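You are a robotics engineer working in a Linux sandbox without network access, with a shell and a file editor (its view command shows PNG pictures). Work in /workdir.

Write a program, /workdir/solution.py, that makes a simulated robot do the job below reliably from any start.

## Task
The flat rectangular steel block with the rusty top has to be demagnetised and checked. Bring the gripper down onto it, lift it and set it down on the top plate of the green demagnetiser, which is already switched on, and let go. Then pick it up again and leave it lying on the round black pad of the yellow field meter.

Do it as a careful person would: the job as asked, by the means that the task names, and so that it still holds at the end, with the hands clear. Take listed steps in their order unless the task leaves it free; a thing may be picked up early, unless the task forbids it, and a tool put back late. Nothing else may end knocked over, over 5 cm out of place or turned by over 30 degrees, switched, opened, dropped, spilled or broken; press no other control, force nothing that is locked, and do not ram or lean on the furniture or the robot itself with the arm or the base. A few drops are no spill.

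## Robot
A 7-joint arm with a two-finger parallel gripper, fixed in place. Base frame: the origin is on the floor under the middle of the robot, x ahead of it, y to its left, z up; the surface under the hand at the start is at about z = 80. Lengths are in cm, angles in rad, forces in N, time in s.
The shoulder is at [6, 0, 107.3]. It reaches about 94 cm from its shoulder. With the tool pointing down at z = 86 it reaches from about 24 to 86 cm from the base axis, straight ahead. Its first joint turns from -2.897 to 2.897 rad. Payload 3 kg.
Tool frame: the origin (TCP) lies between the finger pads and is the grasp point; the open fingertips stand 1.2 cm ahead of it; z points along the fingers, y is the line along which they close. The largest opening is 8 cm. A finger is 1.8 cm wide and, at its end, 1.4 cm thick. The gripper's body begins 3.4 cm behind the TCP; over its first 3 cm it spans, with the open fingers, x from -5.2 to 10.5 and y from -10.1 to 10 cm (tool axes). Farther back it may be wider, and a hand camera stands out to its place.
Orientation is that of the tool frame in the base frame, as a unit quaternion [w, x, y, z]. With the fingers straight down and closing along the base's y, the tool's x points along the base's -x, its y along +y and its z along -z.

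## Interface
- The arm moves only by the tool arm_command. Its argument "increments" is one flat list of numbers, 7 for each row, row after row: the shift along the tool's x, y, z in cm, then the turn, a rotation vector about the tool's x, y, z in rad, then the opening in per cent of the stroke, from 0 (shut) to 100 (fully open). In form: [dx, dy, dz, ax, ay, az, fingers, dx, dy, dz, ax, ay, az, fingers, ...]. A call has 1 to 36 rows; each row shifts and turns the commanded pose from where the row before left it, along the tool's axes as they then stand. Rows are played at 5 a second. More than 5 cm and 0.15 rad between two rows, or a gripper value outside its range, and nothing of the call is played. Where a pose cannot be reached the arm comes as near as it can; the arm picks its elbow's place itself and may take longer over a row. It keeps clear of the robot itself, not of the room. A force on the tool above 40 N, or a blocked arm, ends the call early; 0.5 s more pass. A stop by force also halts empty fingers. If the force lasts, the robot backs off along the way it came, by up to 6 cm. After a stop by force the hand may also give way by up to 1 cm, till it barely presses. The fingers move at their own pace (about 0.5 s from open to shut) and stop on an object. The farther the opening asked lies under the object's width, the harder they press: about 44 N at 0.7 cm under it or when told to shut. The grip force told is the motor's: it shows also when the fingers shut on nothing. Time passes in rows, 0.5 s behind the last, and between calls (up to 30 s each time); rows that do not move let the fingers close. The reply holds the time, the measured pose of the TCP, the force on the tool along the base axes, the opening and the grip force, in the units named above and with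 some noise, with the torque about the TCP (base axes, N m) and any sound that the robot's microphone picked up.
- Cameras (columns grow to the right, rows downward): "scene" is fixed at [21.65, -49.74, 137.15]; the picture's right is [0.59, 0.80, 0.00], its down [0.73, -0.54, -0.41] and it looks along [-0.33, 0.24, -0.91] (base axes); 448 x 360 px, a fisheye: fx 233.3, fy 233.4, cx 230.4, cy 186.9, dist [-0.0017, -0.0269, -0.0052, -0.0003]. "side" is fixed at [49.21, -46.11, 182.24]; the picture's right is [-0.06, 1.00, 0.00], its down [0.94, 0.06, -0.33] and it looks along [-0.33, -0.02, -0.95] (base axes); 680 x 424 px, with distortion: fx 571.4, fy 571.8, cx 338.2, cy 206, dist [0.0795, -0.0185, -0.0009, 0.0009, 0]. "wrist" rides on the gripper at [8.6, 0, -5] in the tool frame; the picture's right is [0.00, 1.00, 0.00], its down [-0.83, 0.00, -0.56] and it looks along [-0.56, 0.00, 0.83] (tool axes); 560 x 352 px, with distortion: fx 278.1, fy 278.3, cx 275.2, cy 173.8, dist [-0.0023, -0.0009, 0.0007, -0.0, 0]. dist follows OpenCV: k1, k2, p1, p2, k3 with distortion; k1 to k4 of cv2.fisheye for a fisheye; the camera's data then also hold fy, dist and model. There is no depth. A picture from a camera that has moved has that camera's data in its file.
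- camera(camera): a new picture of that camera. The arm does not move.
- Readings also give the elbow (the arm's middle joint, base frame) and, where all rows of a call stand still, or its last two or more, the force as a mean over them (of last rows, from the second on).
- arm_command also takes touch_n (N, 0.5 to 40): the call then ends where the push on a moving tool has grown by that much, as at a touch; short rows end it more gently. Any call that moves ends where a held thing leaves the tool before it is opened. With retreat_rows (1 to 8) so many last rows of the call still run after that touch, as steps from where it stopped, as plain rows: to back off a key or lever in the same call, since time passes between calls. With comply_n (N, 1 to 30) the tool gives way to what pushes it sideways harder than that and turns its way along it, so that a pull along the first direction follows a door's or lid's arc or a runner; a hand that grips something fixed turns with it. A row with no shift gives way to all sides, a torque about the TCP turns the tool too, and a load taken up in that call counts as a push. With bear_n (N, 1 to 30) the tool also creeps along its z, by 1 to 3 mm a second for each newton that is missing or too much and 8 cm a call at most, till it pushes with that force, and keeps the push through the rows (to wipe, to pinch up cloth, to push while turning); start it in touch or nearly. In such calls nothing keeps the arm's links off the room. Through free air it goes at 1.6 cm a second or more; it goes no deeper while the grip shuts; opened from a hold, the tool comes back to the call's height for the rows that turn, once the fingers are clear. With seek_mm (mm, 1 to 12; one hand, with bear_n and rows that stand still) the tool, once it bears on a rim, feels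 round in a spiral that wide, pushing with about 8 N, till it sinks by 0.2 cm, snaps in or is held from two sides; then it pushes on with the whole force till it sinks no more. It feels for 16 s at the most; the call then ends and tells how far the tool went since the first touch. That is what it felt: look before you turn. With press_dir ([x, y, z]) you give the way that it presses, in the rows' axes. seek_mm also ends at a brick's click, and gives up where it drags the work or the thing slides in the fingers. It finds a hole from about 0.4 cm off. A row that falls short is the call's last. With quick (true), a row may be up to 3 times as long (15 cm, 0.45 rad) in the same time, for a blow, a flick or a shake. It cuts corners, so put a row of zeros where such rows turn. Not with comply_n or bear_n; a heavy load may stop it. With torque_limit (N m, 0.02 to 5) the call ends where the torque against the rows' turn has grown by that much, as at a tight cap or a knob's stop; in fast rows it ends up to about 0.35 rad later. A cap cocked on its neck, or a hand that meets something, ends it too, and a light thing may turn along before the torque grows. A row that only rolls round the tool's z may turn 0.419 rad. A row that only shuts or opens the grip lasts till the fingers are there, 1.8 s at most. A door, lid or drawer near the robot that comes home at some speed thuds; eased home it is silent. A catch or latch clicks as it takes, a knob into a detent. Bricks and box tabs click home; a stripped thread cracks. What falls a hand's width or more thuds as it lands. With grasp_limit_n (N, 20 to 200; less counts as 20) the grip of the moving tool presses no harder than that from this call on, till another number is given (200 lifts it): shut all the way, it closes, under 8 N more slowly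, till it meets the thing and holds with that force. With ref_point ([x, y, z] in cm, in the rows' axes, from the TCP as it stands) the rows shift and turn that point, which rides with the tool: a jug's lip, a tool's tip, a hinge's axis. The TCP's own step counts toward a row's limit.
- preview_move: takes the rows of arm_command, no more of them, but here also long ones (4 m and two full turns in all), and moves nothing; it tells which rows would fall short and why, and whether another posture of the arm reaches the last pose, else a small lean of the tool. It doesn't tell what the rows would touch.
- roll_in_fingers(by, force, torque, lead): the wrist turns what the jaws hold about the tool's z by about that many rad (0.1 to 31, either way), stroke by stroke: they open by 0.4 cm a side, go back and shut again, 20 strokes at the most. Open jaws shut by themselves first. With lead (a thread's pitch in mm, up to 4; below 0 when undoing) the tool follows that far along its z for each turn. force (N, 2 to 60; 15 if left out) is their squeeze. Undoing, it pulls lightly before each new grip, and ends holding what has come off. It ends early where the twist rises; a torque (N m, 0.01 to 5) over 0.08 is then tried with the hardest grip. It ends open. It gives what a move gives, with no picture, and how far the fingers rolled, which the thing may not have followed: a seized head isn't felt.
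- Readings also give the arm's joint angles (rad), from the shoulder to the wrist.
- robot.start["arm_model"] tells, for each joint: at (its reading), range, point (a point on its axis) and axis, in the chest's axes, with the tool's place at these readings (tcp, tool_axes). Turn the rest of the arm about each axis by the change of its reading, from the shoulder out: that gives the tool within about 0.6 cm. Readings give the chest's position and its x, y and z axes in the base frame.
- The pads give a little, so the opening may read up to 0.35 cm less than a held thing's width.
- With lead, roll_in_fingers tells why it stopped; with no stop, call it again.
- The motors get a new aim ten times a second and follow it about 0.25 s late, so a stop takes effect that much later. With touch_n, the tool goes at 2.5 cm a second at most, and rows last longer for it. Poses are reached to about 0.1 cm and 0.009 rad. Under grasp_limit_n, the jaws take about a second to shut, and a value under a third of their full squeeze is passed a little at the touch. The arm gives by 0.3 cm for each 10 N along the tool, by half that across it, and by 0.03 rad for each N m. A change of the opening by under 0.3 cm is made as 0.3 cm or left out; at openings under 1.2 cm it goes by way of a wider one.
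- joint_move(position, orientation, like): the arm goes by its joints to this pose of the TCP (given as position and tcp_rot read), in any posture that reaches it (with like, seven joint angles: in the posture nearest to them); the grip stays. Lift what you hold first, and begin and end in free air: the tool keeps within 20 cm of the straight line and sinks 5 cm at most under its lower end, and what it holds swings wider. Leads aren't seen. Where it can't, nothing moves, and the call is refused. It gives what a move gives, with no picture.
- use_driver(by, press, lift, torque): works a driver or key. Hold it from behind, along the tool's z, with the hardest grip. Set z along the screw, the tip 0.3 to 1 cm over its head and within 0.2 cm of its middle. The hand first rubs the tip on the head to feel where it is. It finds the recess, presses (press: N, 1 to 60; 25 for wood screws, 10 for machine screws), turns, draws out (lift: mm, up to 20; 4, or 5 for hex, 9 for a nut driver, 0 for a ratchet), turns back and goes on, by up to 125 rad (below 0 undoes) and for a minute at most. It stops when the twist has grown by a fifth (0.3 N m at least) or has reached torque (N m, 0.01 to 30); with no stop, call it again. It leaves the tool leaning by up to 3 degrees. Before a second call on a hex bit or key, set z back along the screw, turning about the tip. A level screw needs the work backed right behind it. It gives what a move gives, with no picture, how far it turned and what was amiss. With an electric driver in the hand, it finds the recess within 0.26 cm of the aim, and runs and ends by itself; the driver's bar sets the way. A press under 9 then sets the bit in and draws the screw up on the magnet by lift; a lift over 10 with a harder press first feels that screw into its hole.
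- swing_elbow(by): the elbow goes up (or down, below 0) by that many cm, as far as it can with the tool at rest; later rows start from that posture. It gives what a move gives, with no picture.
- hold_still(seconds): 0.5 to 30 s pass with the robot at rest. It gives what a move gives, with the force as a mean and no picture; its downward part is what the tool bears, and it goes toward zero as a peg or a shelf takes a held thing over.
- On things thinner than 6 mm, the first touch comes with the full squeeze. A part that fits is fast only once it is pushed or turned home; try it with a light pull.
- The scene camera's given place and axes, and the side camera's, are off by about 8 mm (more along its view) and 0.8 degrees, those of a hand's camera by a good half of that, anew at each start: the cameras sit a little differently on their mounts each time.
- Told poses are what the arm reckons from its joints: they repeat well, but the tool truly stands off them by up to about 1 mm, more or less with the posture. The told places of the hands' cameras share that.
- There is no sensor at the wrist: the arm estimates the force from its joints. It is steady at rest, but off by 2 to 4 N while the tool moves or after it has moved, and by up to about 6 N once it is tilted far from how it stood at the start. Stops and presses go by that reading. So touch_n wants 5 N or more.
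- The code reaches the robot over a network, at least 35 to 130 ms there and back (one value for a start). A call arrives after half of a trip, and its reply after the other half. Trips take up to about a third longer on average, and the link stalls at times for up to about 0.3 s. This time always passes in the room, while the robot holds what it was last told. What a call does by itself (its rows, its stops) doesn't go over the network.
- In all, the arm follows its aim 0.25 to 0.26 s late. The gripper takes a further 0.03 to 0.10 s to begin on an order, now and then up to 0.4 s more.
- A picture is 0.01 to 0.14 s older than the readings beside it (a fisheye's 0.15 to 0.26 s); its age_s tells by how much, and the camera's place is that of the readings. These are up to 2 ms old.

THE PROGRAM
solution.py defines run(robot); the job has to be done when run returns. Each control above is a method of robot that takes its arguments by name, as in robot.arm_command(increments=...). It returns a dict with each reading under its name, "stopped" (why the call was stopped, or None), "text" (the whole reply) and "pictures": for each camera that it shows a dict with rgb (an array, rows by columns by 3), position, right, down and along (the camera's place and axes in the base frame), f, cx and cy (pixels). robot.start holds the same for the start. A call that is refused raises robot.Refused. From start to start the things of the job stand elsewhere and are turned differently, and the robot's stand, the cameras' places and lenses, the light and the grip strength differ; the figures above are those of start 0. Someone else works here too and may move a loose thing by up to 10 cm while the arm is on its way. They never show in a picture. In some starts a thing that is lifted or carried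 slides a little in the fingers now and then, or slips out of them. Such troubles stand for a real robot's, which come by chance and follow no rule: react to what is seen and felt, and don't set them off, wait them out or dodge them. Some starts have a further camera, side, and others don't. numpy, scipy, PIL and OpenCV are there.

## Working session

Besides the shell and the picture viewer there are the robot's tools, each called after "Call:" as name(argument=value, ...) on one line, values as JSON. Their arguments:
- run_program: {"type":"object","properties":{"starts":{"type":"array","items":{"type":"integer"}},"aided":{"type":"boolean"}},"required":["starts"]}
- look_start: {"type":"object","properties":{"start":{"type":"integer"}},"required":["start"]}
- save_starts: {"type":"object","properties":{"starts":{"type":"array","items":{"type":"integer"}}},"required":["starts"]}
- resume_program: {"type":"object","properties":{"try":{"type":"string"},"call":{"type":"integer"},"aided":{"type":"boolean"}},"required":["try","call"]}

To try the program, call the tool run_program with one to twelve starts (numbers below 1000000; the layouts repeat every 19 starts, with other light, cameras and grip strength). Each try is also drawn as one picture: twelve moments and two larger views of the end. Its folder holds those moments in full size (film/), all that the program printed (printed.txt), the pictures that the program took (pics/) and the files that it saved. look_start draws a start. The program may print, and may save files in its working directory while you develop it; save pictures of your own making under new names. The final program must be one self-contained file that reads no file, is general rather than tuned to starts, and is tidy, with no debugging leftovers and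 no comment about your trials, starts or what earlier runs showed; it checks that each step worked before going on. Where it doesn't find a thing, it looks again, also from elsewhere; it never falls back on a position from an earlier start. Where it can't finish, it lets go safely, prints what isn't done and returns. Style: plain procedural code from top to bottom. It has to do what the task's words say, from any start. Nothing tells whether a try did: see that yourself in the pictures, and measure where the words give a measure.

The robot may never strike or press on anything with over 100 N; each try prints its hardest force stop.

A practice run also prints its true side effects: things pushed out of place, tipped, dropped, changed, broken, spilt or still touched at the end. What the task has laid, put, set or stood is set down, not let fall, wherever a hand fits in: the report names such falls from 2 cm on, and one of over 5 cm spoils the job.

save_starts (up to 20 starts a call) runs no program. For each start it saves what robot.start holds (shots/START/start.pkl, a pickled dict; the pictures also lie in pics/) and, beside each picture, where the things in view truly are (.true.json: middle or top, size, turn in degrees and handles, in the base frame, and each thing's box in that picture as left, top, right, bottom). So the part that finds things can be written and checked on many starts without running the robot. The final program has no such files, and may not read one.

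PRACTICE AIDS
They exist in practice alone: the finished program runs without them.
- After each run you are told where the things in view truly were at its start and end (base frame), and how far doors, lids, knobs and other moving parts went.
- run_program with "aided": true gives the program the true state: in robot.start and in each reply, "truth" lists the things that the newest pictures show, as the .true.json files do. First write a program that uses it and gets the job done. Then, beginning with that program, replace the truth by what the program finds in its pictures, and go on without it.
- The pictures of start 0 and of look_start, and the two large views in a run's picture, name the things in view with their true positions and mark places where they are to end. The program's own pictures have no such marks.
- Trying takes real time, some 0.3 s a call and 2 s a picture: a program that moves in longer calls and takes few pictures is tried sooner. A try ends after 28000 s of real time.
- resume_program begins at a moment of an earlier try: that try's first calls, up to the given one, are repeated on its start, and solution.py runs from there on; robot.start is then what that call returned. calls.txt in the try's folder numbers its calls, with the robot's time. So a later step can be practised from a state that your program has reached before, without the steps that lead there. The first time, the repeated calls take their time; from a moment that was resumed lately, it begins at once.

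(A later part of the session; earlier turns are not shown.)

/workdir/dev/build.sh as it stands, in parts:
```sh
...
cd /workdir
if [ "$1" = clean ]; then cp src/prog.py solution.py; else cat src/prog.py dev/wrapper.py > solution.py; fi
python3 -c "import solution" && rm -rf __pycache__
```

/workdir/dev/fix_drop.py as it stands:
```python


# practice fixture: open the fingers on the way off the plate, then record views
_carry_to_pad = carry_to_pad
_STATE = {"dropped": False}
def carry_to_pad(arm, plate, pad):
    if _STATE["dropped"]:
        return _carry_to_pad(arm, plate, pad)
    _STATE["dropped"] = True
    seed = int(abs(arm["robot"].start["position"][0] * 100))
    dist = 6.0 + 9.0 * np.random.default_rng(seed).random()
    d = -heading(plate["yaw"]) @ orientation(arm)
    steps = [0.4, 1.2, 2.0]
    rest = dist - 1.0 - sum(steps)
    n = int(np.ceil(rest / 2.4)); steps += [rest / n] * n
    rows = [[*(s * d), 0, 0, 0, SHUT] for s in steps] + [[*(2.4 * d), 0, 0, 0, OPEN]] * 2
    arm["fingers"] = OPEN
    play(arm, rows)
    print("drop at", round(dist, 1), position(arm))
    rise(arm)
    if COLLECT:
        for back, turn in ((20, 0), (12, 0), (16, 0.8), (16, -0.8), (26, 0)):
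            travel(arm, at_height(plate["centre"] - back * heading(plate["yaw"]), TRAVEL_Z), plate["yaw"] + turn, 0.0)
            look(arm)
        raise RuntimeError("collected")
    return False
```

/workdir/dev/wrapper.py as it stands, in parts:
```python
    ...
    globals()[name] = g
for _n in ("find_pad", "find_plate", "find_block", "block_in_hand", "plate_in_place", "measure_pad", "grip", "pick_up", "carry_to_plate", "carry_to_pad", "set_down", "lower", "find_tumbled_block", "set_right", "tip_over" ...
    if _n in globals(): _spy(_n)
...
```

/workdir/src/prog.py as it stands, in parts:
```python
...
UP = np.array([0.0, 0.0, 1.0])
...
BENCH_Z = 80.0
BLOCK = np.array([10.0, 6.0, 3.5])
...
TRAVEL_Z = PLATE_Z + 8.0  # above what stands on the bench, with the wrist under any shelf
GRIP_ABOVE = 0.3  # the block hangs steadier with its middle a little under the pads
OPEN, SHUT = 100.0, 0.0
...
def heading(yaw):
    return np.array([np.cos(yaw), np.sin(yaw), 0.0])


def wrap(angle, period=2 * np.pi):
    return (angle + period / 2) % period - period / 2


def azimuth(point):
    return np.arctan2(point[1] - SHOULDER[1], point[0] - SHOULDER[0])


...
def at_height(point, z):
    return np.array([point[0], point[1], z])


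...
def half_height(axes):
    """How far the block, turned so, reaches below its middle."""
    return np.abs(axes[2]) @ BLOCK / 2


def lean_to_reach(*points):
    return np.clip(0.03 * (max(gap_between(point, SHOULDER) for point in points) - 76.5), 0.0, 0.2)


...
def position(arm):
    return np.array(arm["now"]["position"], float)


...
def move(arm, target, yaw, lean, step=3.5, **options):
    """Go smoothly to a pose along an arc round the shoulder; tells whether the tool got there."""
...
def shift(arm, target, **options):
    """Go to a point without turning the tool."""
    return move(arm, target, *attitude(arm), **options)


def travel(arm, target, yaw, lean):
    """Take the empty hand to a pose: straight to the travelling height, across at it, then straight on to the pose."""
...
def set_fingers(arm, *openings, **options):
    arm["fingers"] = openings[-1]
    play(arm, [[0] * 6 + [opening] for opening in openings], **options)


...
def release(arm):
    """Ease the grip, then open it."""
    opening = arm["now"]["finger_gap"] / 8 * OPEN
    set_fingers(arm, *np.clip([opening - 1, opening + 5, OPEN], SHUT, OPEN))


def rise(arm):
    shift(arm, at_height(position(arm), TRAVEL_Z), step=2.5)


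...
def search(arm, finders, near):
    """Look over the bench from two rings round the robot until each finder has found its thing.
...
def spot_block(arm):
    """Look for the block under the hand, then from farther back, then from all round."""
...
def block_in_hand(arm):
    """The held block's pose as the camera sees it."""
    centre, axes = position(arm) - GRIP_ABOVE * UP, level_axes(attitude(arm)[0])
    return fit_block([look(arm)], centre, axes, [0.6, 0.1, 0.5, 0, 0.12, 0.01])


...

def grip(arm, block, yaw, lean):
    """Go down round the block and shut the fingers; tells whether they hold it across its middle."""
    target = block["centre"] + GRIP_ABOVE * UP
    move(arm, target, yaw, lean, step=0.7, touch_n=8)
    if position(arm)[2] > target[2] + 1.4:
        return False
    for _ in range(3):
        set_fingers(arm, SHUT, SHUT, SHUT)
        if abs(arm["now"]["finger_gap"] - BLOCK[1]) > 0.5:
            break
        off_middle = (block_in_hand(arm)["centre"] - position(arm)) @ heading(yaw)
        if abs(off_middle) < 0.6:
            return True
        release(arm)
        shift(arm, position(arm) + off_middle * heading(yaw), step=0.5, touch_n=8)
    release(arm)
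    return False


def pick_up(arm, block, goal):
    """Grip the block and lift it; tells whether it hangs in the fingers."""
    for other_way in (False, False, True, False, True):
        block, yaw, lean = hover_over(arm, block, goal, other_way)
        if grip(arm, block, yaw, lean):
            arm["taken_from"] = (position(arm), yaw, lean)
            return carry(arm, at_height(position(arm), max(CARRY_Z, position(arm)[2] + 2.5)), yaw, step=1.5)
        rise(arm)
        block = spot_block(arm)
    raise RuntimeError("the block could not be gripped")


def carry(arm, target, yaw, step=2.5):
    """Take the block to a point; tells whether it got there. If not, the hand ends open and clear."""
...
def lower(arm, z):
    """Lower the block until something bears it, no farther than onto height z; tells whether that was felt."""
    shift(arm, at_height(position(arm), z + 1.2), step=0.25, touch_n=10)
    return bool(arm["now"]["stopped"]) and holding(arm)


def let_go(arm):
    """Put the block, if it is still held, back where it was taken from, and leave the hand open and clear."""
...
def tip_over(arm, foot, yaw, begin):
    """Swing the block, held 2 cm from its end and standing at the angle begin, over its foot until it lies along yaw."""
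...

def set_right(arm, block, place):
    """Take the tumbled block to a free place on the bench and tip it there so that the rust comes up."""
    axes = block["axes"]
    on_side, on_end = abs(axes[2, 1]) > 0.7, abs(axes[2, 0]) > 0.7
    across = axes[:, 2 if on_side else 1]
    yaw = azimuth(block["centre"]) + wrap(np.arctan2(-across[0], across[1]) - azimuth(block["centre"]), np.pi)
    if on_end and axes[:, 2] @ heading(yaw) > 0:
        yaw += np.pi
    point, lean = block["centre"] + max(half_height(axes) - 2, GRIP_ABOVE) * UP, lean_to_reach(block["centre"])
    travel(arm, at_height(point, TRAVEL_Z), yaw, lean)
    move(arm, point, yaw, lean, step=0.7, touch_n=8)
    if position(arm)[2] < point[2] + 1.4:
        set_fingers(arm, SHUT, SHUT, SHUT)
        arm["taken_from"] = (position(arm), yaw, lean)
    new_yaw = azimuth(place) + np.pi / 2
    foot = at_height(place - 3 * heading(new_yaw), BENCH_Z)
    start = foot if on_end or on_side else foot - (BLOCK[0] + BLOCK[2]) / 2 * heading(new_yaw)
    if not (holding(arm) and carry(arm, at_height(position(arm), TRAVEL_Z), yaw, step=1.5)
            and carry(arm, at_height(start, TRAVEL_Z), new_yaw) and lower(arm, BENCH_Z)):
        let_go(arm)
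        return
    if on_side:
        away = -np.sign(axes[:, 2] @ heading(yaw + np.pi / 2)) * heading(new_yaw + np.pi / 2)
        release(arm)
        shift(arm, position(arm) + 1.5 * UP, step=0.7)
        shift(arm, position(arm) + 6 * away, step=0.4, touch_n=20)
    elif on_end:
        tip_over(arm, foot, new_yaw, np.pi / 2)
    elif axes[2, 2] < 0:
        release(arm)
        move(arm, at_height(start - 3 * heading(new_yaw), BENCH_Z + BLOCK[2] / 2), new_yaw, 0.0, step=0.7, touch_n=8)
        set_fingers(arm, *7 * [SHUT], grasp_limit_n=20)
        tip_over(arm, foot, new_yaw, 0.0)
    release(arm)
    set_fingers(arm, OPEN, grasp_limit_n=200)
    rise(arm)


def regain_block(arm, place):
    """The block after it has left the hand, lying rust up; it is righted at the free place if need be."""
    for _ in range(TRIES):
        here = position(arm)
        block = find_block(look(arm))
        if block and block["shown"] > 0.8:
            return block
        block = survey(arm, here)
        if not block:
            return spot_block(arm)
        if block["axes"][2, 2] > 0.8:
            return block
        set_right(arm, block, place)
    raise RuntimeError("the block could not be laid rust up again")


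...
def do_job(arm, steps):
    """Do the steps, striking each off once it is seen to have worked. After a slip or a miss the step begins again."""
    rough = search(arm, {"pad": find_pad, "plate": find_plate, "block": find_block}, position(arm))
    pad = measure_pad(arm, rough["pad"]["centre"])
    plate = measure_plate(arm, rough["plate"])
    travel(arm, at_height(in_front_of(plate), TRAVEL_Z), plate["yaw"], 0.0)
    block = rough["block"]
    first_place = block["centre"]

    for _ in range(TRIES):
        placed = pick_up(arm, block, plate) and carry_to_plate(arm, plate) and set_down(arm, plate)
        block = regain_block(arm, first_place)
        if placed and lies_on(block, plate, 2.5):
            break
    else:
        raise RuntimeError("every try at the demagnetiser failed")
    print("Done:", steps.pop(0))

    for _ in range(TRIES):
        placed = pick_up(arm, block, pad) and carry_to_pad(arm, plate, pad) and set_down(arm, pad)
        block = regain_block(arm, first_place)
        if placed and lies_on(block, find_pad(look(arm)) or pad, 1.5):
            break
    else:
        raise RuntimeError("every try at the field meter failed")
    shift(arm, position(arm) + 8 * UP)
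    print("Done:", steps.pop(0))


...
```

```bash
cd /workdir && python3 - <<'E'
import re,glob
rows=[]
for f in sorted(glob.glob('runs/0*/log.txt')):
    if not re.search(r'runs/0(08|09|10|14)_',f): continue
    L=open(f).read().split('\n')
    for i,l in enumerate(L):
        if re.search(r'(set_down|pick_up|carry_to_plate|carry_to_pad) -> (True|False)',l) and i+1<len(L) and re.search(r'pic (spot_block|regain_block)/look',L[i+1]):
            for m in L[i+2:i+4]:
                if 'find_block' in m:
                    s=re.search(r"'centre': (\[.*?\]).*'score': ([\d.]+), 'shown': ([\d.]+)",m)
                    rows.append((l.strip(), f[5:17], s.groups() if s else None))
import numpy as np
ok=[float(r[2][2]) for r in rows if r[0]=='set_down -> True' and r[2]]
print(len(ok), np.sort(ok)[:15])
for r in rows:
    if r[0]!='set_down -> True' or not r[2]: print(r)
E
```

```text
48 [0.96 0.96 0.96 0.96 0.96 0.96 0.96 0.96 0.96 1.   1.   1.   1.   1.
 1.  ]
('pick_up -> False', '009_start124', ('[46.74, 51.62, 81.75]', '0.63', '0.85'))
('pick_up -> False', '009_start124', ('[46.75, 51.58, 81.75]', '0.64', '0.89'))
('pick_up -> False', '009_start124', ('[82.24, -1.87, 90.25]', '0.75', '0.96'))
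('carry_to_pad -> False', '009_start131', ('[70.95, 2.82, 84.58]', '0.56', '0.69'))
('set_down -> False', '009_start131', ('[71.02, 3.1, 81.75]', '0.59', '0.97'))
('pick_up -> False', '009_start131', ('[71.17, 2.68, 81.75]', '0.6', '0.97'))
('pick_up -> False', '009_start131', ('[71.15, 2.55, 81.75]', '0.6', '0.97'))
('pick_up -> False', '009_start131', ('[67.78, 5.27, 81.75]', '0.4', '0.76'))
('pick_up -> False', '010_start136', ('[50.72, 56.02, 81.75]', '0.68', '1.0'))
('carry_to_plate -> False', '010_start136', ('[56.7, 49.98, 81.75]', '0.42', '0.56'))
('carry_to_pad -> False', '010_start136', ('[83.07, -2.14, 90.25]', '0.77', '0.95'))
('pick_up -> False', '010_start137', ('[87.14, -6.94, 90.25]', '0.79', '1.0'))
('pick_up -> False', '010_start140', ('[77.42, -7.13, 90.25]', '0.78', '1.0'))
('pick_up -> False', '010_start142', ('[36.66, 38.49, 81.75]', '0.75', '0.92'))
('pick_up -> False', '010_start143', ('[82.19, -1.98, 90.25]', '0.73', '0.96'))
('carry_to_pad -> False', '010_start143', ('[76.83, -2.13, 90.25]', '0.72', '0.95'))
('carry_to_pad -> False', '014_start129', ('[68.77, -1.96, 81.75]', '0.62', '0.97'))
('carry_to_pad -> False', '014_start130', None)
('carry_to_pad -> False', '014_start138', None)
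('carry_to_pad -> False', '014_start141', None)
```

```bash
cd /workdir && python3 - <<'E'
p='src/prog.py'; s=open(p).read()
old=s[s.index('def set_right('):s.index('def regain_block(')]
new='''def set_right(arm, block, place):
    """Take the tumbled block to a free place on the bench and tip it there so that the rust comes up."""
    axes = block["axes"]
    on_side, on_end = abs(axes[2, 1]) > 0.7, abs(axes[2, 0]) > 0.7
    gripped = 2 if on_side else 1  # the block's axis along which the fingers close
    bearing = azimuth(block["centre"])
    yaw = bearing + wrap(np.arctan2(-axes[0, gripped], axes[1, gripped]) - bearing, np.pi)
    if on_end and axes[:, 2] @ heading(yaw) > 0:
        yaw += np.pi
    point, lean = block["centre"] + max(half_height(axes) - 2, GRIP_ABOVE) * UP, lean_to_reach(block["centre"])
    travel(arm, at_height(point, TRAVEL_Z), yaw, lean)
    if not close_on(arm, point, yaw, lean, BLOCK[gripped]):
        rise(arm)
        return
    new_yaw = azimuth(place) + np.pi / 2
    foot = at_height(place - 3 * heading(new_yaw), BENCH_Z)
    start = foot if on_end or on_side else foot - (BLOCK[0] + BLOCK[2]) / 2 * heading(new_yaw)
    if not (carry(arm, at_height(position(arm), TRAVEL_Z), yaw, step=1.5)
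            and carry(arm, at_height(start, TRAVEL_Z), new_yaw) and lower(arm, BENCH_Z)):
        let_go(arm)
        return
    if on_side:
        away = -np.sign(axes[:, 2] @ heading(yaw + np.pi / 2)) * heading(new_yaw + np.pi / 2)
        release(arm)
        shift(arm, position(arm) + 1.5 * UP, step=0.7)
        shift(arm, position(arm) + 6 * away, step=0.4, touch_n=20)
    elif on_end:
        tip_over(arm, foot, new_yaw, np.pi / 2)
    elif axes[2, 2] < 0:
        release(arm)
        move(arm, at_height(start - 3 * heading(new_yaw), BENCH_Z + BLOCK[2] / 2), new_yaw, 0.0, step=0.7, touch_n=8)
        set_fingers(arm, *7 * [SHUT], grasp_limit_n=20)
        tip_over(arm, foot, new_yaw, 0.0)
    release(arm)
    set_fingers(arm, OPEN, grasp_limit_n=200)
    rise(arm)


'''
s=s.replace(old,new)
old=s[s.index('def grip('):s.index('def pick_up(')]
new='''def close_on(arm, target, yaw, lean, width):
    """Go gently to a point and shut the fingers; tells whether they hold a thing of that width. If not, they end open."""
    move(arm, target, yaw, lean, step=0.7, touch_n=8)
    if position(arm)[2] > target[2] + 1.4:
        return False
    set_fingers(arm, SHUT, SHUT, SHUT)
    arm["taken_from"] = (position(arm), yaw, lean)
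    if abs(arm["now"]["finger_gap"] - width) < 0.4:
        return True
    release(arm)
    return False


def grip(arm, block, yaw, lean):
    """Go down round the block and shut the fingers; tells whether they hold it across its middle."""
    target = block["centre"] + GRIP_ABOVE * UP
    for _ in range(3):
        if not close_on(arm, target, yaw, lean, BLOCK[1]):
            break
        off_middle = (block_in_hand(arm)["centre"] - position(arm)) @ heading(yaw)
        if abs(off_middle) < 0.6:
            return True
        release(arm)
        target = position(arm) + off_middle * heading(yaw)
    return False


'''
s=s.replace(old,new)
s=s.replace('''            arm["taken_from"] = (position(arm), yaw, lean)
            return carry(''','''            return carry(''')
s=s.replace("        block = regain_block(arm, first_place)\n","        block = spot_block(arm) if placed else regain_block(arm, first_place)\n")
open(p,'w').write(s)
E
sed -i 's/"grip", "pick_up"/"close_on", "grip", "pick_up"/' dev/wrapper.py
grep -h "gap [0-9.]*/" runs/0{08,09,10,14}_*/log.txt | grep "grip/set_fingers" | sed 's/.*gap \([0-9.]*\).*/\1/' | sort | uniq -c
(cat src/prog.py; echo "COLLECT = False"; cat dev/fix_drop.py dev/wrapper.py) > solution.py && python3 -c "import solution" && rm -rf __pycache__ && echo ok
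```

```text
      6 5.99
     30 6.00
     26 6.01
      5 6.02
      1 6.06
ok
```

Call:
run_program(starts=[134,132,135,139,128,133], aided=true)

```text
start 134: the program ran to its end; ended at 319 s after 110 calls; force stops 0; side effects: wire brush was pushed out of place; picture: runs/015_start134/film.png
truly, at the start (base frame, cm): flat steel block middle [34.1, 32.8, 81.7], turned -115.0 degrees; demagnetiser plate top [82.5, -2.0, 88.5], turned -90.0 degrees; field meter pad top [34.7, -5.0, 84.2], turned -90.0 degrees; field meter on key middle [28.6, -8.8, 84.1], slid to -0.0 (shut 0.0, open 0.2); gauge zero button middle [48.1, -40.2, 109.3], slid to -0.0 (shut 0.0, open 0.4); field meter middle [33.7, -5.0, 82.1], turned -90.0 degrees; gauge on button middle [48.1, -43.8, 109.3], slid to -0.0 (shut 0.0, open 0.4); gauge probe middle [51.5, -42.0, 105.5], slid to 0.0 (shut 0.0, open 10.5); steel bush middle [46.2, -3.5, 83.0], turned -84.0 degrees; gauge lever middle [46.0, -47.4, 115.7], turned to 0.0 degrees (shut 0.0, open 70.0); height gauge middle [54.0, -42.0, 104.7], turned -90.0 degrees; wire brush middle [58.7, -5.0, 82.0], turned -88.0 degrees; steel bush middle [49.7, 4.5, 82.5], turned -92.0 degrees; steel bush middle [46.2, 12.5, 82.0], turned -100.0 degrees
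truly, at the end (base frame, cm): flat steel block middle [34.7, -5.0, 85.9], turned -90.0 degrees; demagnetiser plate top [82.5, -2.0, 88.5], turned -90.0 degrees; field meter pad top [34.7, -5.0, 84.2], turned -90.0 degrees; field meter on key middle [28.6, -8.8, 84.1], slid to -0.0 (shut 0.0, open 0.2); field meter middle [33.8, -5.0, 82.1], turned -90.0 degrees; steel bush middle [46.2, -3.5, 83.0], turned -84.0 degrees; steel bush middle [49.6, 4.4, 82.5], turned -94.0 degrees; wire brush middle [48.2, -15.6, 82.0], turned -112.0 degrees; steel bush middle [46.2, 12.5, 82.0], turned -100.0 degrees; gauge zero button middle [48.1, -40.2, 109.3], slid to -0.0 (shut 0.0, open 0.4); grease tin middle [58.7, 14.5, 81.7], turned -90.0 degrees; gauge probe middle [51.5, -42.0, 105.5], slid to 0.0 (shut 0.0, open 10.5); gauge on button middle [48.1, -43.8, 109.3], slid to -0.0 (shut 0.0, open 0.4); tare key middle [55.0, 25.8, 85.0], slid to -0.0 (shut 0.0, open 0.2); height gauge middle [54.0, -42.0, 104.7], turned -90.0 degrees; demagnetiser switch middle [73.9, -9.4, 84.4], turned to 22.0 degrees (shut -22.0, open 22.0)
truly, parts that move: field meter on key slides from 0 (shut) to 2 (open) mm: -0 at the start, -0 to -0 on the way, -0 at the end; gauge zero button slides from 0 (shut) to 4 (open) mm: -0 at the start, -0 to -0 on the way, -0 at the end; gauge on button slides from 0 (shut) to 4 (open) mm: -0 at the start, -0 to -0 on the way, -0 at the end; gauge probe slides from 0 (shut) to 105 (open) mm: 0 at the start, 0 to 0 on the way, 0 at the end; gauge lever turns from 0 (shut) to 70 (open) degrees: 0 at the start, 0 to 0 on the way, 0 at the end; tare key slides from 0 (shut) to 2 (open) mm: -0 at the start, -0 to -0 on the way, -0 at the end; demagnetiser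 switch turns from -22 (shut) to 22 (open) degrees: 22 at the start, 22 to 22 on the way, 22 at the end
Done: set the block on the demagnetiser and let go
drop at 12.6 [65.95 -1.96 93.58]
Done: leave the block on the field meter's pad

start 132: the program ran to its end; ended at 254 s after 95 calls; force stops 0; side effects: wire brush was pushed out of place; picture: runs/015_start132/film.png
truly, at the start (base frame, cm): flat steel block middle [32.8, 51.8, 81.7], turned 18.0 degrees; demagnetiser plate top [82.5, -2.0, 88.5], turned -90.0 degrees; field meter pad top [45.0, 13.3, 84.2], turned -90.0 degrees; gauge zero button middle [48.1, -40.2, 109.3], slid to -0.0 (shut 0.0, open 0.4); gauge probe middle [51.5, -42.0, 105.5], slid to 0.0 (shut 0.0, open 10.5); gauge on button middle [48.1, -43.8, 109.3], slid to -0.0 (shut 0.0, open 0.4); field meter on key middle [38.9, 9.5, 84.1], slid to -0.0 (shut 0.0, open 0.2); height gauge middle [54.0, -42.0, 104.7], turned -90.0 degrees; gauge lever middle [46.0, -47.4, 115.7], turned to 0.0 degrees (shut 0.0, open 70.0); field meter middle [44.0, 13.3, 82.1], turned -90.0 degrees; steel bush middle [56.5, 14.8, 83.0], turned -84.0 degrees; demagnetiser switch middle [73.9, -9.4, 84.4], turned to 22.0 degrees (shut -22.0, open 22.0)
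truly, at the end (base frame, cm): flat steel block middle [45.0, 13.2, 85.9], turned 90.0 degrees; demagnetiser plate top [82.5, -2.0, 88.5], turned -90.0 degrees; field meter pad top [45.0, 13.3, 84.2], turned -90.0 degrees; field meter on key middle [38.9, 9.5, 84.1], slid to -0.0 (shut 0.0, open 0.2); field meter middle [44.1, 13.3, 82.1], turned -90.0 degrees; steel bush middle [56.3, 15.1, 83.0], turned -89.0 degrees; steel bush middle [60.0, 22.8, 82.5], turned -92.0 degrees; wire brush middle [66.1, 13.1, 82.0], turned -166.0 degrees; steel bush middle [56.5, 30.8, 82.0], turned -100.0 degrees; grease tin middle [69.0, 32.8, 81.7], turned -90.0 degrees; tare key middle [65.3, 44.1, 85.0], slid to -0.0 (shut 0.0, open 0.2); demagnetiser switch middle [73.9, -9.4, 84.4], turned to 22.0 degrees (shut -22.0, open 22.0)
truly, parts that move: gauge zero button slides from 0 (shut) to 4 (open) mm: -0 at the start, -0 to -0 on the way, -0 at the end; gauge probe slides from 0 (shut) to 105 (open) mm: 0 at the start, 0 to 0 on the way, 0 at the end; gauge on button slides from 0 (shut) to 4 (open) mm: -0 at the start, -0 to -0 on the way, -0 at the end; field meter on key slides from 0 (shut) to 2 (open) mm: -0 at the start, -0 to -0 on the way, -0 at the end; gauge lever turns from 0 (shut) to 70 (open) degrees: 0 at the start, 0 to 0 on the way, 0 at the end; demagnetiser switch turns from -22 (shut) to 22 (open) degrees: 22 at the start, 22 to 22 on the way, 22 at the end; tare key slides from 0 (shut) to 2 (open) mm: -0 at the start, -0 to -0 on the way, -0 at the end; spray bottle trigger turns from 0 (shut) to 20 (open) degrees: -0 at the start, -0 to -0 on the way, -0 at the end
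Done: set the block on the demagnetiser and let go
drop at 8.3 [70.15 -2.03 93.55]
Done: leave the block on the field meter's pad

start 135: the program ran to its end; ended at 707 s after 195 calls; force stops 0; side effects: field meter was pushed out of place; picture: runs/015_start135/film.png
truly, at the start (base frame, cm): flat steel block middle [53.6, 18.4, 81.7], turned -29.0 degrees; demagnetiser plate top [77.5, -7.0, 88.5], turned -90.0 degrees; field meter pad top [44.0, -10.0, 84.2], turned -90.0 degrees; field meter on key middle [37.9, -13.8, 84.1], slid to -0.0 (shut 0.0, open 0.2); field meter middle [43.0, -10.0, 82.1], turned -90.0 degrees; gauge zero button middle [43.1, -45.2, 109.3], slid to -0.0 (shut 0.0, open 0.4); steel bush middle [55.5, -8.5, 83.0], turned -84.0 degrees; gauge probe middle [46.5, -47.0, 105.5], slid to 0.0 (shut 0.0, open 10.5); steel bush middle [59.0, -0.5, 82.5], turned -92.0 degrees; steel bush middle [55.5, 7.5, 82.0], turned -100.0 degrees; bench light switch middle [70.9, -31.0, 129.0], turned to -22.0 degrees (shut -22.0, open 22.0); gauge lever middle [41.0, -52.4, 115.7], turned to 0.0 degrees (shut 0.0, open 70.0); height gauge middle [49.0, -47.0, 104.7], turned -90.0 degrees
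truly, at the end (base frame, cm): flat steel block middle [51.7, 13.8, 83.0], turned 111.0 degrees; demagnetiser plate top [77.5, -7.0, 88.5], turned -90.0 degrees; field meter pad top [36.9, -11.2, 84.2], turned -99.0 degrees; steel bush middle [52.2, 4.3, 82.0], turned -94.0 degrees; tare key middle [64.3, 20.7, 85.0], slid to -0.0 (shut 0.0, open 0.2); steel bush middle [59.0, -0.5, 82.5], turned -92.0 degrees; grease tin middle [67.9, 9.5, 81.7], turned -89.0 degrees; steel bush middle [51.2, -8.7, 83.0], turned -72.0 degrees; flanged stub middle [55.5, 39.0, 82.2], turned -90.0 degrees; field meter middle [36.0, -11.1, 82.1], turned -99.0 degrees; parts scale middle [77.2, 28.0, 83.4], turned -90.0 degrees; demagnetiser switch middle [68.9, -14.4, 84.4], turned to 22.0 degrees (shut -22.0, open 22.0); wire brush middle [67.3, -11.9, 82.0], turned -81.0 degrees
truly, parts that move: field meter on key slides from 0 (shut) to 2 (open) mm: -0 at the start, -0 to -0 on the way, -0 at the end; gauge zero button slides from 0 (shut) to 4 (open) mm: -0 at the start, -0 to -0 on the way, -0 at the end; gauge probe slides from 0 (shut) to 105 (open) mm: 0 at the start, 0 to 0 on the way, 0 at the end; bench light switch turns from -22 (shut) to 22 (open) degrees: -22 at the start, -22 to -22 on the way, -22 at the end; gauge lever turns from 0 (shut) to 70 (open) degrees: 0 at the start, 0 to 0 on the way, 0 at the end; demagnetiser switch turns from -22 (shut) to 22 (open) degrees: 22 at the start, 22 to 22 on the way, 22 at the end; tare key slides from 0 (shut) to 2 (open) mm: -0 at the start, -0 to -0 on the way, -0 at the end; spray bottle trigger turns from 0 (shut) to 20 (open) degrees: -0 at the start, -0 to -0 on the way, -0 at the end
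Done: set the block on the demagnetiser and let go
drop at 9.1 [64.71 -6.93 93.47]
Stopped: the block could not be laid rust up again. Not done: leave the block on the field meter's pad.

start 139: the program ran to its end; ended at 236 s after 90 calls; force stops 1, the hardest at 40 N; side effects: wire brush was pushed out of place; picture: runs/015_start139/film.png
truly, at the start (base frame, cm): flat steel block middle [38.9, 15.0, 81.7], turned 125.0 degrees; demagnetiser plate top [82.5, -2.0, 88.5], turned -90.0 degrees; field meter pad top [36.6, -5.0, 84.2], turned -90.0 degrees; gauge zero button middle [48.1, -40.2, 109.3], slid to -0.0 (shut 0.0, open 0.4); gauge on button middle [48.1, -43.8, 109.3], slid to -0.0 (shut 0.0, open 0.4); field meter on key middle [30.5, -8.8, 84.1], slid to -0.0 (shut 0.0, open 0.2); gauge probe middle [51.5, -42.0, 105.5], slid to 0.0 (shut 0.0, open 10.5); gauge lever middle [46.0, -47.4, 115.7], turned to 0.0 degrees (shut 0.0, open 70.0); field meter middle [35.6, -5.0, 82.1], turned -90.0 degrees; height gauge middle [54.0, -42.0, 104.7], turned -90.0 degrees; steel bush middle [48.1, -3.5, 83.0], turned -84.0 degrees; wire brush middle [60.6, -5.0, 82.0], turned -88.0 degrees; steel bush middle [51.6, 4.5, 82.5], turned -92.0 degrees; steel bush middle [48.1, 12.5, 82.0], turned -100.0 degrees
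truly, at the end (base frame, cm): flat steel block middle [36.5, -5.4, 85.9], turned -90.0 degrees; demagnetiser plate top [82.5, -2.0, 88.5], turned -90.0 degrees; field meter pad top [36.6, -5.3, 84.2], turned -91.0 degrees; field meter on key middle [30.4, -9.0, 84.1], slid to -0.0 (shut 0.0, open 0.2); field meter middle [35.7, -5.3, 82.1], turned -91.0 degrees; steel bush middle [48.1, -3.5, 83.0], turned -84.0 degrees; wire brush middle [49.8, -13.5, 82.0], turned -113.0 degrees; steel bush middle [51.7, 4.3, 82.5], turned -91.0 degrees; steel bush middle [48.1, 12.5, 82.0], turned -100.0 degrees; gauge zero button middle [48.1, -40.2, 109.3], slid to -0.0 (shut 0.0, open 0.4); grease tin middle [60.6, 14.5, 81.7], turned -90.0 degrees; gauge probe middle [51.5, -42.0, 105.5], slid to 0.0 (shut 0.0, open 10.5); gauge on button middle [48.1, -43.8, 109.3], slid to -0.0 (shut 0.0, open 0.4); tare key middle [56.9, 25.8, 85.0], slid to -0.0 (shut 0.0, open 0.2); height gauge middle [54.0, -42.0, 104.7], turned -90.0 degrees; demagnetiser switch middle [73.9, -9.4, 84.4], turned to 22.0 degrees (shut -22.0, open 22.0)
truly, parts that move: gauge zero button slides from 0 (shut) to 4 (open) mm: -0 at the start, -0 to -0 on the way, -0 at the end; gauge on button slides from 0 (shut) to 4 (open) mm: -0 at the start, -0 to -0 on the way, -0 at the end; field meter on key slides from 0 (shut) to 2 (open) mm: -0 at the start, -0 to -0 on the way, -0 at the end; gauge probe slides from 0 (shut) to 105 (open) mm: 0 at the start, 0 to 0 on the way, 0 at the end; gauge lever turns from 0 (shut) to 70 (open) degrees: 0 at the start, 0 to 0 on the way, 0 at the end; tare key slides from 0 (shut) to 2 (open) mm: -0 at the start, -0 to -0 on the way, -0 at the end; demagnetiser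 switch turns from -22 (shut) to 22 (open) degrees: 22 at the start, 22 to 22 on the way, 22 at the end
Done: set the block on the demagnetiser and let go
drop at 10.7 [67.56 -1.85 93.51]
Done: leave the block on the field meter's pad

start 128: the program ran to its end; ended at 227 s after 89 calls; force stops 0; side effects: wire brush tipped; wire brush was pushed out of place; picture: runs/015_start128/film.png
truly, at the start (base frame, cm): flat steel block middle [39.3, 40.5, 81.7], turned -49.0 degrees; demagnetiser plate top [82.5, -2.0, 88.5], turned -90.0 degrees; field meter pad top [45.0, -9.5, 84.2], turned -90.0 degrees; steel bush middle [56.5, 8.0, 82.0], turned -100.0 degrees; steel bush middle [60.0, 0.0, 82.5], turned -92.0 degrees; field meter middle [44.0, -9.5, 82.1], turned -90.0 degrees; steel bush middle [56.5, -8.0, 83.0], turned -84.0 degrees; field meter on key middle [38.9, -13.3, 84.1], slid to -0.0 (shut 0.0, open 0.2); tare key middle [65.3, 21.3, 85.0], slid to -0.0 (shut 0.0, open 0.2); grease tin middle [69.0, 10.0, 81.7], turned -90.0 degrees
truly, at the end (base frame, cm): flat steel block middle [45.1, -9.5, 85.9], turned -90.0 degrees; demagnetiser plate top [82.5, -2.0, 88.5], turned -90.0 degrees; field meter pad top [45.0, -9.5, 84.2], turned -90.0 degrees; field meter on key middle [38.9, -13.3, 84.1], slid to -0.0 (shut 0.0, open 0.2); field meter middle [44.1, -9.5, 82.1], turned -90.0 degrees; steel bush middle [56.5, -8.0, 83.0], turned -84.0 degrees; wire brush middle [58.8, -14.9, 81.4], turned -99.0 degrees; steel bush middle [59.8, 0.0, 82.5], turned -92.0 degrees; steel bush middle [56.5, 8.0, 82.0], turned -100.0 degrees; gauge zero button middle [48.1, -40.2, 109.3], slid to -0.0 (shut 0.0, open 0.4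); gauge probe middle [51.5, -42.0, 105.5], slid to 0.0 (shut 0.0, open 10.5); gauge on button middle [48.1, -43.8, 109.3], slid to -0.0 (shut 0.0, open 0.4); demagnetiser switch middle [73.9, -9.4, 84.4], turned to 22.0 degrees (shut -22.0, open 22.0); height gauge middle [54.0, -42.0, 104.7], turned -90.0 degrees; grease tin middle [69.0, 10.0, 81.7], turned -90.0 degrees; gauge lever middle [46.0, -47.4, 115.7], turned to 0.0 degrees (shut 0.0, open 70.0)
truly, parts that move: field meter on key slides from 0 (shut) to 2 (open) mm: -0 at the start, -0 to -0 on the way, -0 at the end; tare key slides from 0 (shut) to 2 (open) mm: -0 at the start, -0 to -0 on the way, -0 at the end; demagnetiser switch turns from -22 (shut) to 22 (open) degrees: 22 at the start, 22 to 22 on the way, 22 at the end; gauge zero button slides from 0 (shut) to 4 (open) mm: -0 at the start, -0 to -0 on the way, -0 at the end; gauge probe slides from 0 (shut) to 105 (open) mm: 0 at the start, 0 to 0 on the way, 0 at the end; gauge on button slides from 0 (shut) to 4 (open) mm: -0 at the start, -0 to -0 on the way, -0 at the end; spray bottle trigger turns from 0 (shut) to 20 (open) degrees: -0 at the start, -0 to -0 on the way, -0 at the end; bench light switch turns from -22 (shut) to 22 (open) degrees: -22 at the start, -22 to -22 on the way, -22 at the end
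Done: set the block on the demagnetiser and let go
drop at 9.5 [69.02 -1.97 93.38]
Done: leave the block on the field meter's pad

start 133: the program ran to its end; ended at 184 s after 87 calls; force stops 0; side effects: wire brush was pushed out of place; picture: runs/015_start133/film.png
truly, at the start (base frame, cm): flat steel block middle [38.6, -44.5, 81.7], turned 80.0 degrees; demagnetiser plate top [-2.0, -82.5, 88.5], turned -180.0 degrees; field meter pad top [6.8, -45.0, 84.2], turned 180.0 degrees
truly, at the end (base frame, cm): flat steel block middle [6.3, -44.9, 85.9], turned 180.0 degrees; demagnetiser plate top [-2.0, -82.5, 88.5], turned -180.0 degrees; field meter pad top [6.7, -45.1, 84.2], turned -180.0 degrees; field meter on key middle [2.9, -39.0, 84.1], slid to -0.0 (shut 0.0, open 0.2); field meter middle [6.7, -44.1, 82.1], turned -180.0 degrees; steel bush middle [8.3, -56.5, 83.0], turned -174.0 degrees; steel bush middle [16.3, -60.0, 82.5], turned 178.0 degrees; steel bush middle [24.3, -56.5, 82.0], turned 170.0 degrees; wire brush middle [10.8, -73.5, 82.0], turned 180.0 degrees; demagnetiser switch middle [-9.4, -73.9, 84.4], turned to 22.0 degrees (shut -22.0, open 22.0); grease tin middle [26.4, -68.9, 81.7], turned -179.0 degrees; tare key middle [37.6, -65.3, 85.0], slid to -0.0 (shut 0.0, open 0.2)
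truly, parts that move: field meter on key slides from 0 (shut) to 2 (open) mm: -0 at the start, -0 to -0 on the way, -0 at the end; tare key slides from 0 (shut) to 2 (open) mm: -0 at the start, -0 to -0 on the way, -0 at the end; demagnetiser switch turns from -22 (shut) to 22 (open) degrees: 22 at the start, 22 to 22 on the way, 22 at the end; spray bottle trigger turns from 0 (shut) to 20 (open) degrees: -0 at the start, -0 to -0 on the way, -0 at the end; bench light switch turns from -22 (shut) to 22 (open) degrees: -22 at the start, -22 to -22 on the way, -22 at the end; gauge probe slides from 0 (shut) to 105 (open) mm: 0 at the start, 0 to 0 on the way, 0 at the end
Done: set the block on the demagnetiser and let go
drop at 12.9 [ -1.96 -65.69  93.53]
Done: leave the block on the field meter's pad
```

```bash
cd /workdir && for s in 135; do echo == $s; awk '/carry_to_pad -> False/{f=1} f' runs/015_start$s/log.txt | cut -c1-150 | grep -v "find_pad\|find_plate\|survey/\|find_block -> None" | uniq | sed 's/regain_block\///; s/the force on the tool changed.*/TOUCH/' | head -95; done
```

```text
== 135
      carry_to_pad -> False
 37 pic look
      TRUE [58.1, -7.0, 84.4] yaw -3.00 tilt 143
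      find_tumbled_block -> {'centre': [58.18, -7.02, 84.52], 'yaw': 0.12, 'score': 0.63, 'shown': 0.94} up [-0.6, -0.0, -0.8]
 44 t98 set_right/travel/move [58.23, -7.09, 96.48] F[1.0, 0.0, 1.0] gap 8.01/0  
 45 t103 set_right/close_on/move [58.15, -6.95, 86.98] F[-0.0, 0.0, 1.0] gap 8.01/0  
 46 t104 set_right/close_on/set_fingers [58.15, -6.98, 86.99] F[-0.0, -0.0, 1.0] gap 5.99/31  
      close_on -> True
 47 t107 set_right/carry/move [58.2, -7.01, 96.47] F[1.0, 1.0, -17.0] gap 5.99/31  
 48 t111 set_right/carry/move [57.56, 8.87, 96.58] F[-0.0, -0.0, -16.0] gap 5.99/31  
 49 t118 lower/shift/move [57.53, 8.83, 89.5] F[-0.0, 1.0, -16.0] gap 5.99/31 stopped in row 33: TOUCH
      lower -> True
 50 t120 set_right/release/set_fingers [57.52, 8.81, 89.58] F[-0.0, 0.0, 0.0] gap 7.98/0  
 51 t122 set_right/move [57.86, 7.96, 87.19] F[-2.0, 0.0, 3.0] gap 7.98/0 stopped in row 7: TOUCH
 52 t126 set_right/set_fingers [57.79, 8.0, 87.24] F[-1.0, 0.0, 0.0] gap 0.00/24  
      tip_over -> None
 53 t128 set_right/release/set_fingers [57.85, 7.95, 87.22] F[0.0, 0.0, 3.0] gap 8.01/0  
 54 t129 set_right/set_fingers [57.83, 7.95, 87.23] F[-1.0, 0.0, 2.0] gap 8.01/0  
 55 t131 set_right/rise/shift/move [57.79, 8.0, 96.52] F[0.0, 1.0, -1.0] gap 8.01/0  
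      set_right -> None
 56 pic look
      TRUE [60.7, 10.9, 83.0] yaw -1.36 tilt 90
      find_tumbled_block -> {'centre': [60.76, 10.8, 83.04], 'yaw': 1.78, 'score': 0.76, 'shown': 0.94} up [0.0, -1.0, -0.02]
 63 t174 set_right/travel/move [60.7, 10.84, 96.42] F[-0.0, -0.0, 1.0] gap 8.01/0  
 64 t180 set_right/close_on/move [60.82, 10.8, 84.72] F[-1.0, 0.0, 3.0] gap 7.98/0 stopped in row 21: TOUCH
 65 t182 set_right/close_on/set_fingers [60.71, 10.84, 84.71] F[2.0, 1.0, 0.0] gap 3.50/31  
      close_on -> True
 66 t184 set_right/carry/move [60.71, 10.77, 96.44] F[-0.0, 0.0, -16.0] gap 3.50/31  
 67 t191 set_right/carry/move [55.15, 15.1, 96.4] F[1.0, -0.0, -15.0] gap 3.50/31  
 68 t199 lower/shift/move [55.11, 15.15, 87.76] F[-0.0, 1.0, -15.0] gap 3.50/31  
 69 t202 lower/shift/move [55.13, 15.14, 84.72] F[0.0, 1.0, -14.0] gap 3.50/31 stopped in row 16: TOUCH
      lower -> True
 70 t204 set_right/release/set_fingers [55.08, 15.16, 84.68] F[1.0, 0.0, 1.0] gap 8.01/0  
 71 t206 set_right/shift/move [55.1, 15.17, 86.26] F[1.0, -1.0, 1.0] gap 8.01/0  
 72 t210 set_right/shift/move [49.65, 13.07, 86.25] F[5.0, 2.0, 2.0] gap 8.01/0  
 73 t211 set_right/release/set_fingers [49.65, 13.07, 86.25] F[5.0, 2.0, 2.0] gap 8.01/0  
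 74 t212 set_right/set_fingers [49.64, 13.07, 86.25] F[5.0, 2.0, 2.0] gap 8.01/0  
 75 t214 set_right/rise/shift/move [49.51, 12.99, 96.47] F[-0.0, -1.0, 0.0] gap 8.01/0  
      set_right -> None
 76 pic look
      TRUE [51.6, 13.8, 83.0] yaw 1.92 tilt 90
      find_tumbled_block -> {'centre': [51.6, 13.68, 83.1], 'yaw': 1.92, 'score': 0.73, 'shown': 0.97} up [-0.0, 1.0, 0.02]
 83 t254 set_right/travel/move [51.65, 13.66, 96.5] F[-2.0, 1.0, 1.0] gap 8.01/0  
 84 t260 set_right/close_on/move [51.65, 13.63, 84.08] F[-0.0, 1.0, 1.0] gap 8.01/0  
 85 t262 set_right/close_on/set_fingers [51.65, 13.62, 84.09] F[-1.0, 0.0, 1.0] gap 3.50/31  
      close_on -> True
 86 t265 set_right/carry/move [51.63, 13.65, 96.47] F[-0.0, 1.0, -16.0] gap 3.50/31  
 87 t271 set_right/carry/move [55.16, 15.11, 96.47] F[-0.0, 1.0, -16.0] gap 3.50/31  
 88 t279 lower/shift/move [55.2, 15.14, 87.87] F[1.0, 2.0, -15.0] gap 3.50/31  
 89 t283 lower/shift/move [55.26, 15.06, 84.09] F[-0.0, 0.0, -13.0] gap 3.50/31 stopped in row 18: TOUCH
      lower -> True
 90 t284 set_right/release/set_fingers [55.25, 15.14, 84.11] F[-1.0, -0.0, 1.0] gap 8.01/0  
 91 t286 set_right/shift/move [55.26, 15.09, 85.62] F[-0.0, -0.0, 0.0] gap 8.01/0  
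 92 t289 set_right/shift/move [57.26, 15.78, 85.64] F[-1.0, -1.0, 0.0] gap 7.98/0 stopped in row 10: TOUCH
 93 t290 set_right/release/set_fingers [57.26, 15.81, 85.64] F[-2.0, -3.0, 1.0] gap 7.98/0  
 94 t291 set_right/set_fingers [57.26, 15.81, 85.64] F[-2.0, -3.0, 1.0] gap 7.98/0  
 95 t293 set_right/rise/shift/move [57.25, 15.88, 96.44] F[0.0, 1.0, -2.0] gap 8.01/0  
      set_right -> None
 96 pic look
      TRUE [55.3, 15.0, 83.0] yaw -1.22 tilt 90
      find_tumbled_block -> {'centre': [55.31, 14.92, 83.11], 'yaw': 1.91, 'score': 0.75, 'shown': 0.99} up [-0.02, -1.0, -0.01]
103 t334 set_right/travel/move [55.27, 14.92, 96.51] F[-1.0, 1.0, 0.0] gap 8.01/0  
104 t340 set_right/close_on/move [55.28, 14.91, 84.23] F[-0.0, -0.0, 1.0] gap 8.01/0  
105 t341 set_right/close_on/set_fingers [55.31, 14.92, 84.23] F[0.0, -1.0, 1.0] gap 3.50/31  
      close_on -> True
106 t344 set_right/carry/move [55.26, 15.01, 96.48] F[-0.0, 1.0, -16.0] gap 3.50/31  
107 t350 set_right/carry/move [55.13, 15.1, 96.5] F[0.0, 0.0, -15.0] gap 3.50/31  
108 t358 lower/shift/move [55.15, 15.05, 87.88] F[0.0, 0.0, -16.0] gap 3.50/31  
109 t362 lower/shift/move [55.13, 15.02, 84.25] F[0.0, 0.0, -15.0] gap 3.50/31 stopped in row 17: TOUCH
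      lower -> True
110 t364 set_right/release/set_fingers [55.09, 15.1, 84.31] F[0.0, 0.0, 1.0] gap 7.95/0  
111 t365 set_right/shift/move [55.08, 15.0, 85.71] F[0.0, 1.0, 0.0] gap 7.95/0  
112 t370 set_right/shift/move [49.62, 13.04, 85.81] F[5.0, 4.0, 2.0] gap 8.01/2  
113 t371 set_right/release/set_fingers [49.62, 13.04, 85.81] F[5.0, 3.0, 2.0] gap 8.01/1  
114 t372 set_right/set_fingers [49.62, 13.04, 85.81] F[5.0, 3.0, 2.0] gap 8.01/2  
115 t374 set_right/rise/shift/move [49.53, 13.08, 96.41] F[-0.0, 1.0, -0.0] gap 7.95/0  
      set_right -> None
116 pic look
      TRUE [51.6, 13.7, 83.0] yaw 1.94 tilt 90
      find_tumbled_block -> {'centre': [51.64, 13.63, 83.06], 'yaw': 1.93, 'score': 0.72, 'shown': 0.97} up [-0.0, 1.0, 0.01]
123 t417 set_right/travel/move [51.68, 13.69, 96.5] F[-0.0, 1.0, 1.0] gap 7.95/0  
124 t423 set_right/close_on/move [51.65, 13.71, 84.14] F[-0.0, 1.0, 1.0] gap 7.95/0  
125 t425 set_right/close_on/set_fingers [51.61, 13.7, 84.14] F[-2.0, 0.0, 0.0] gap 3.50/31  
      close_on -> True
126 t428 set_right/carry/move [51.65, 13.69, 96.45] F[0.0, 1.0, -16.0] gap 3.50/31  
127 t434 set_right/carry/move [55.09, 15.07, 96.47] F[-1.0, 0.0, -16.0] gap 3.50/31  
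128 t442 lower/shift/move [55.12, 15.09, 87.85] F[-1.0, 1.0, -14.0] gap 3.50/31  
129 t446 lower/shift/move [55.2, 15.12, 84.15] F[-1.0, -0.0, -13.0] gap 3.50/31 stopped in row 18: TOUCH
      lower -> True
130 t448 set_right/release/set_fingers [55.2, 15.15, 84.12] F[0.0, 0.0, 1.0] gap 7.98/0  
131 t449 set_right/shift/move [55.17, 15.11, 85.6] F[1.0, -1.0, 1.0] gap 7.98/0  
132 t452 set_right/shift/move [57.23, 15.96, 85.83] F[-5.0, -2.0, 5.0] gap 7.90/0 stopped in row 11: TOUCH
133 t453 set_right/release/set_fingers [57.23, 15.95, 85.81] F[-6.0, -1.0, 6.0] gap 7.90/0  
134 t454 set_right/set_fingers [57.23, 15.95, 85.81] F[-6.0, -1.0, 6.0] gap 7.90/0  
135 t456 set_right/rise/shift/move [57.37, 15.93, 96.39] F[1.0, -0.0, 0.0] gap 7.98/0  
```

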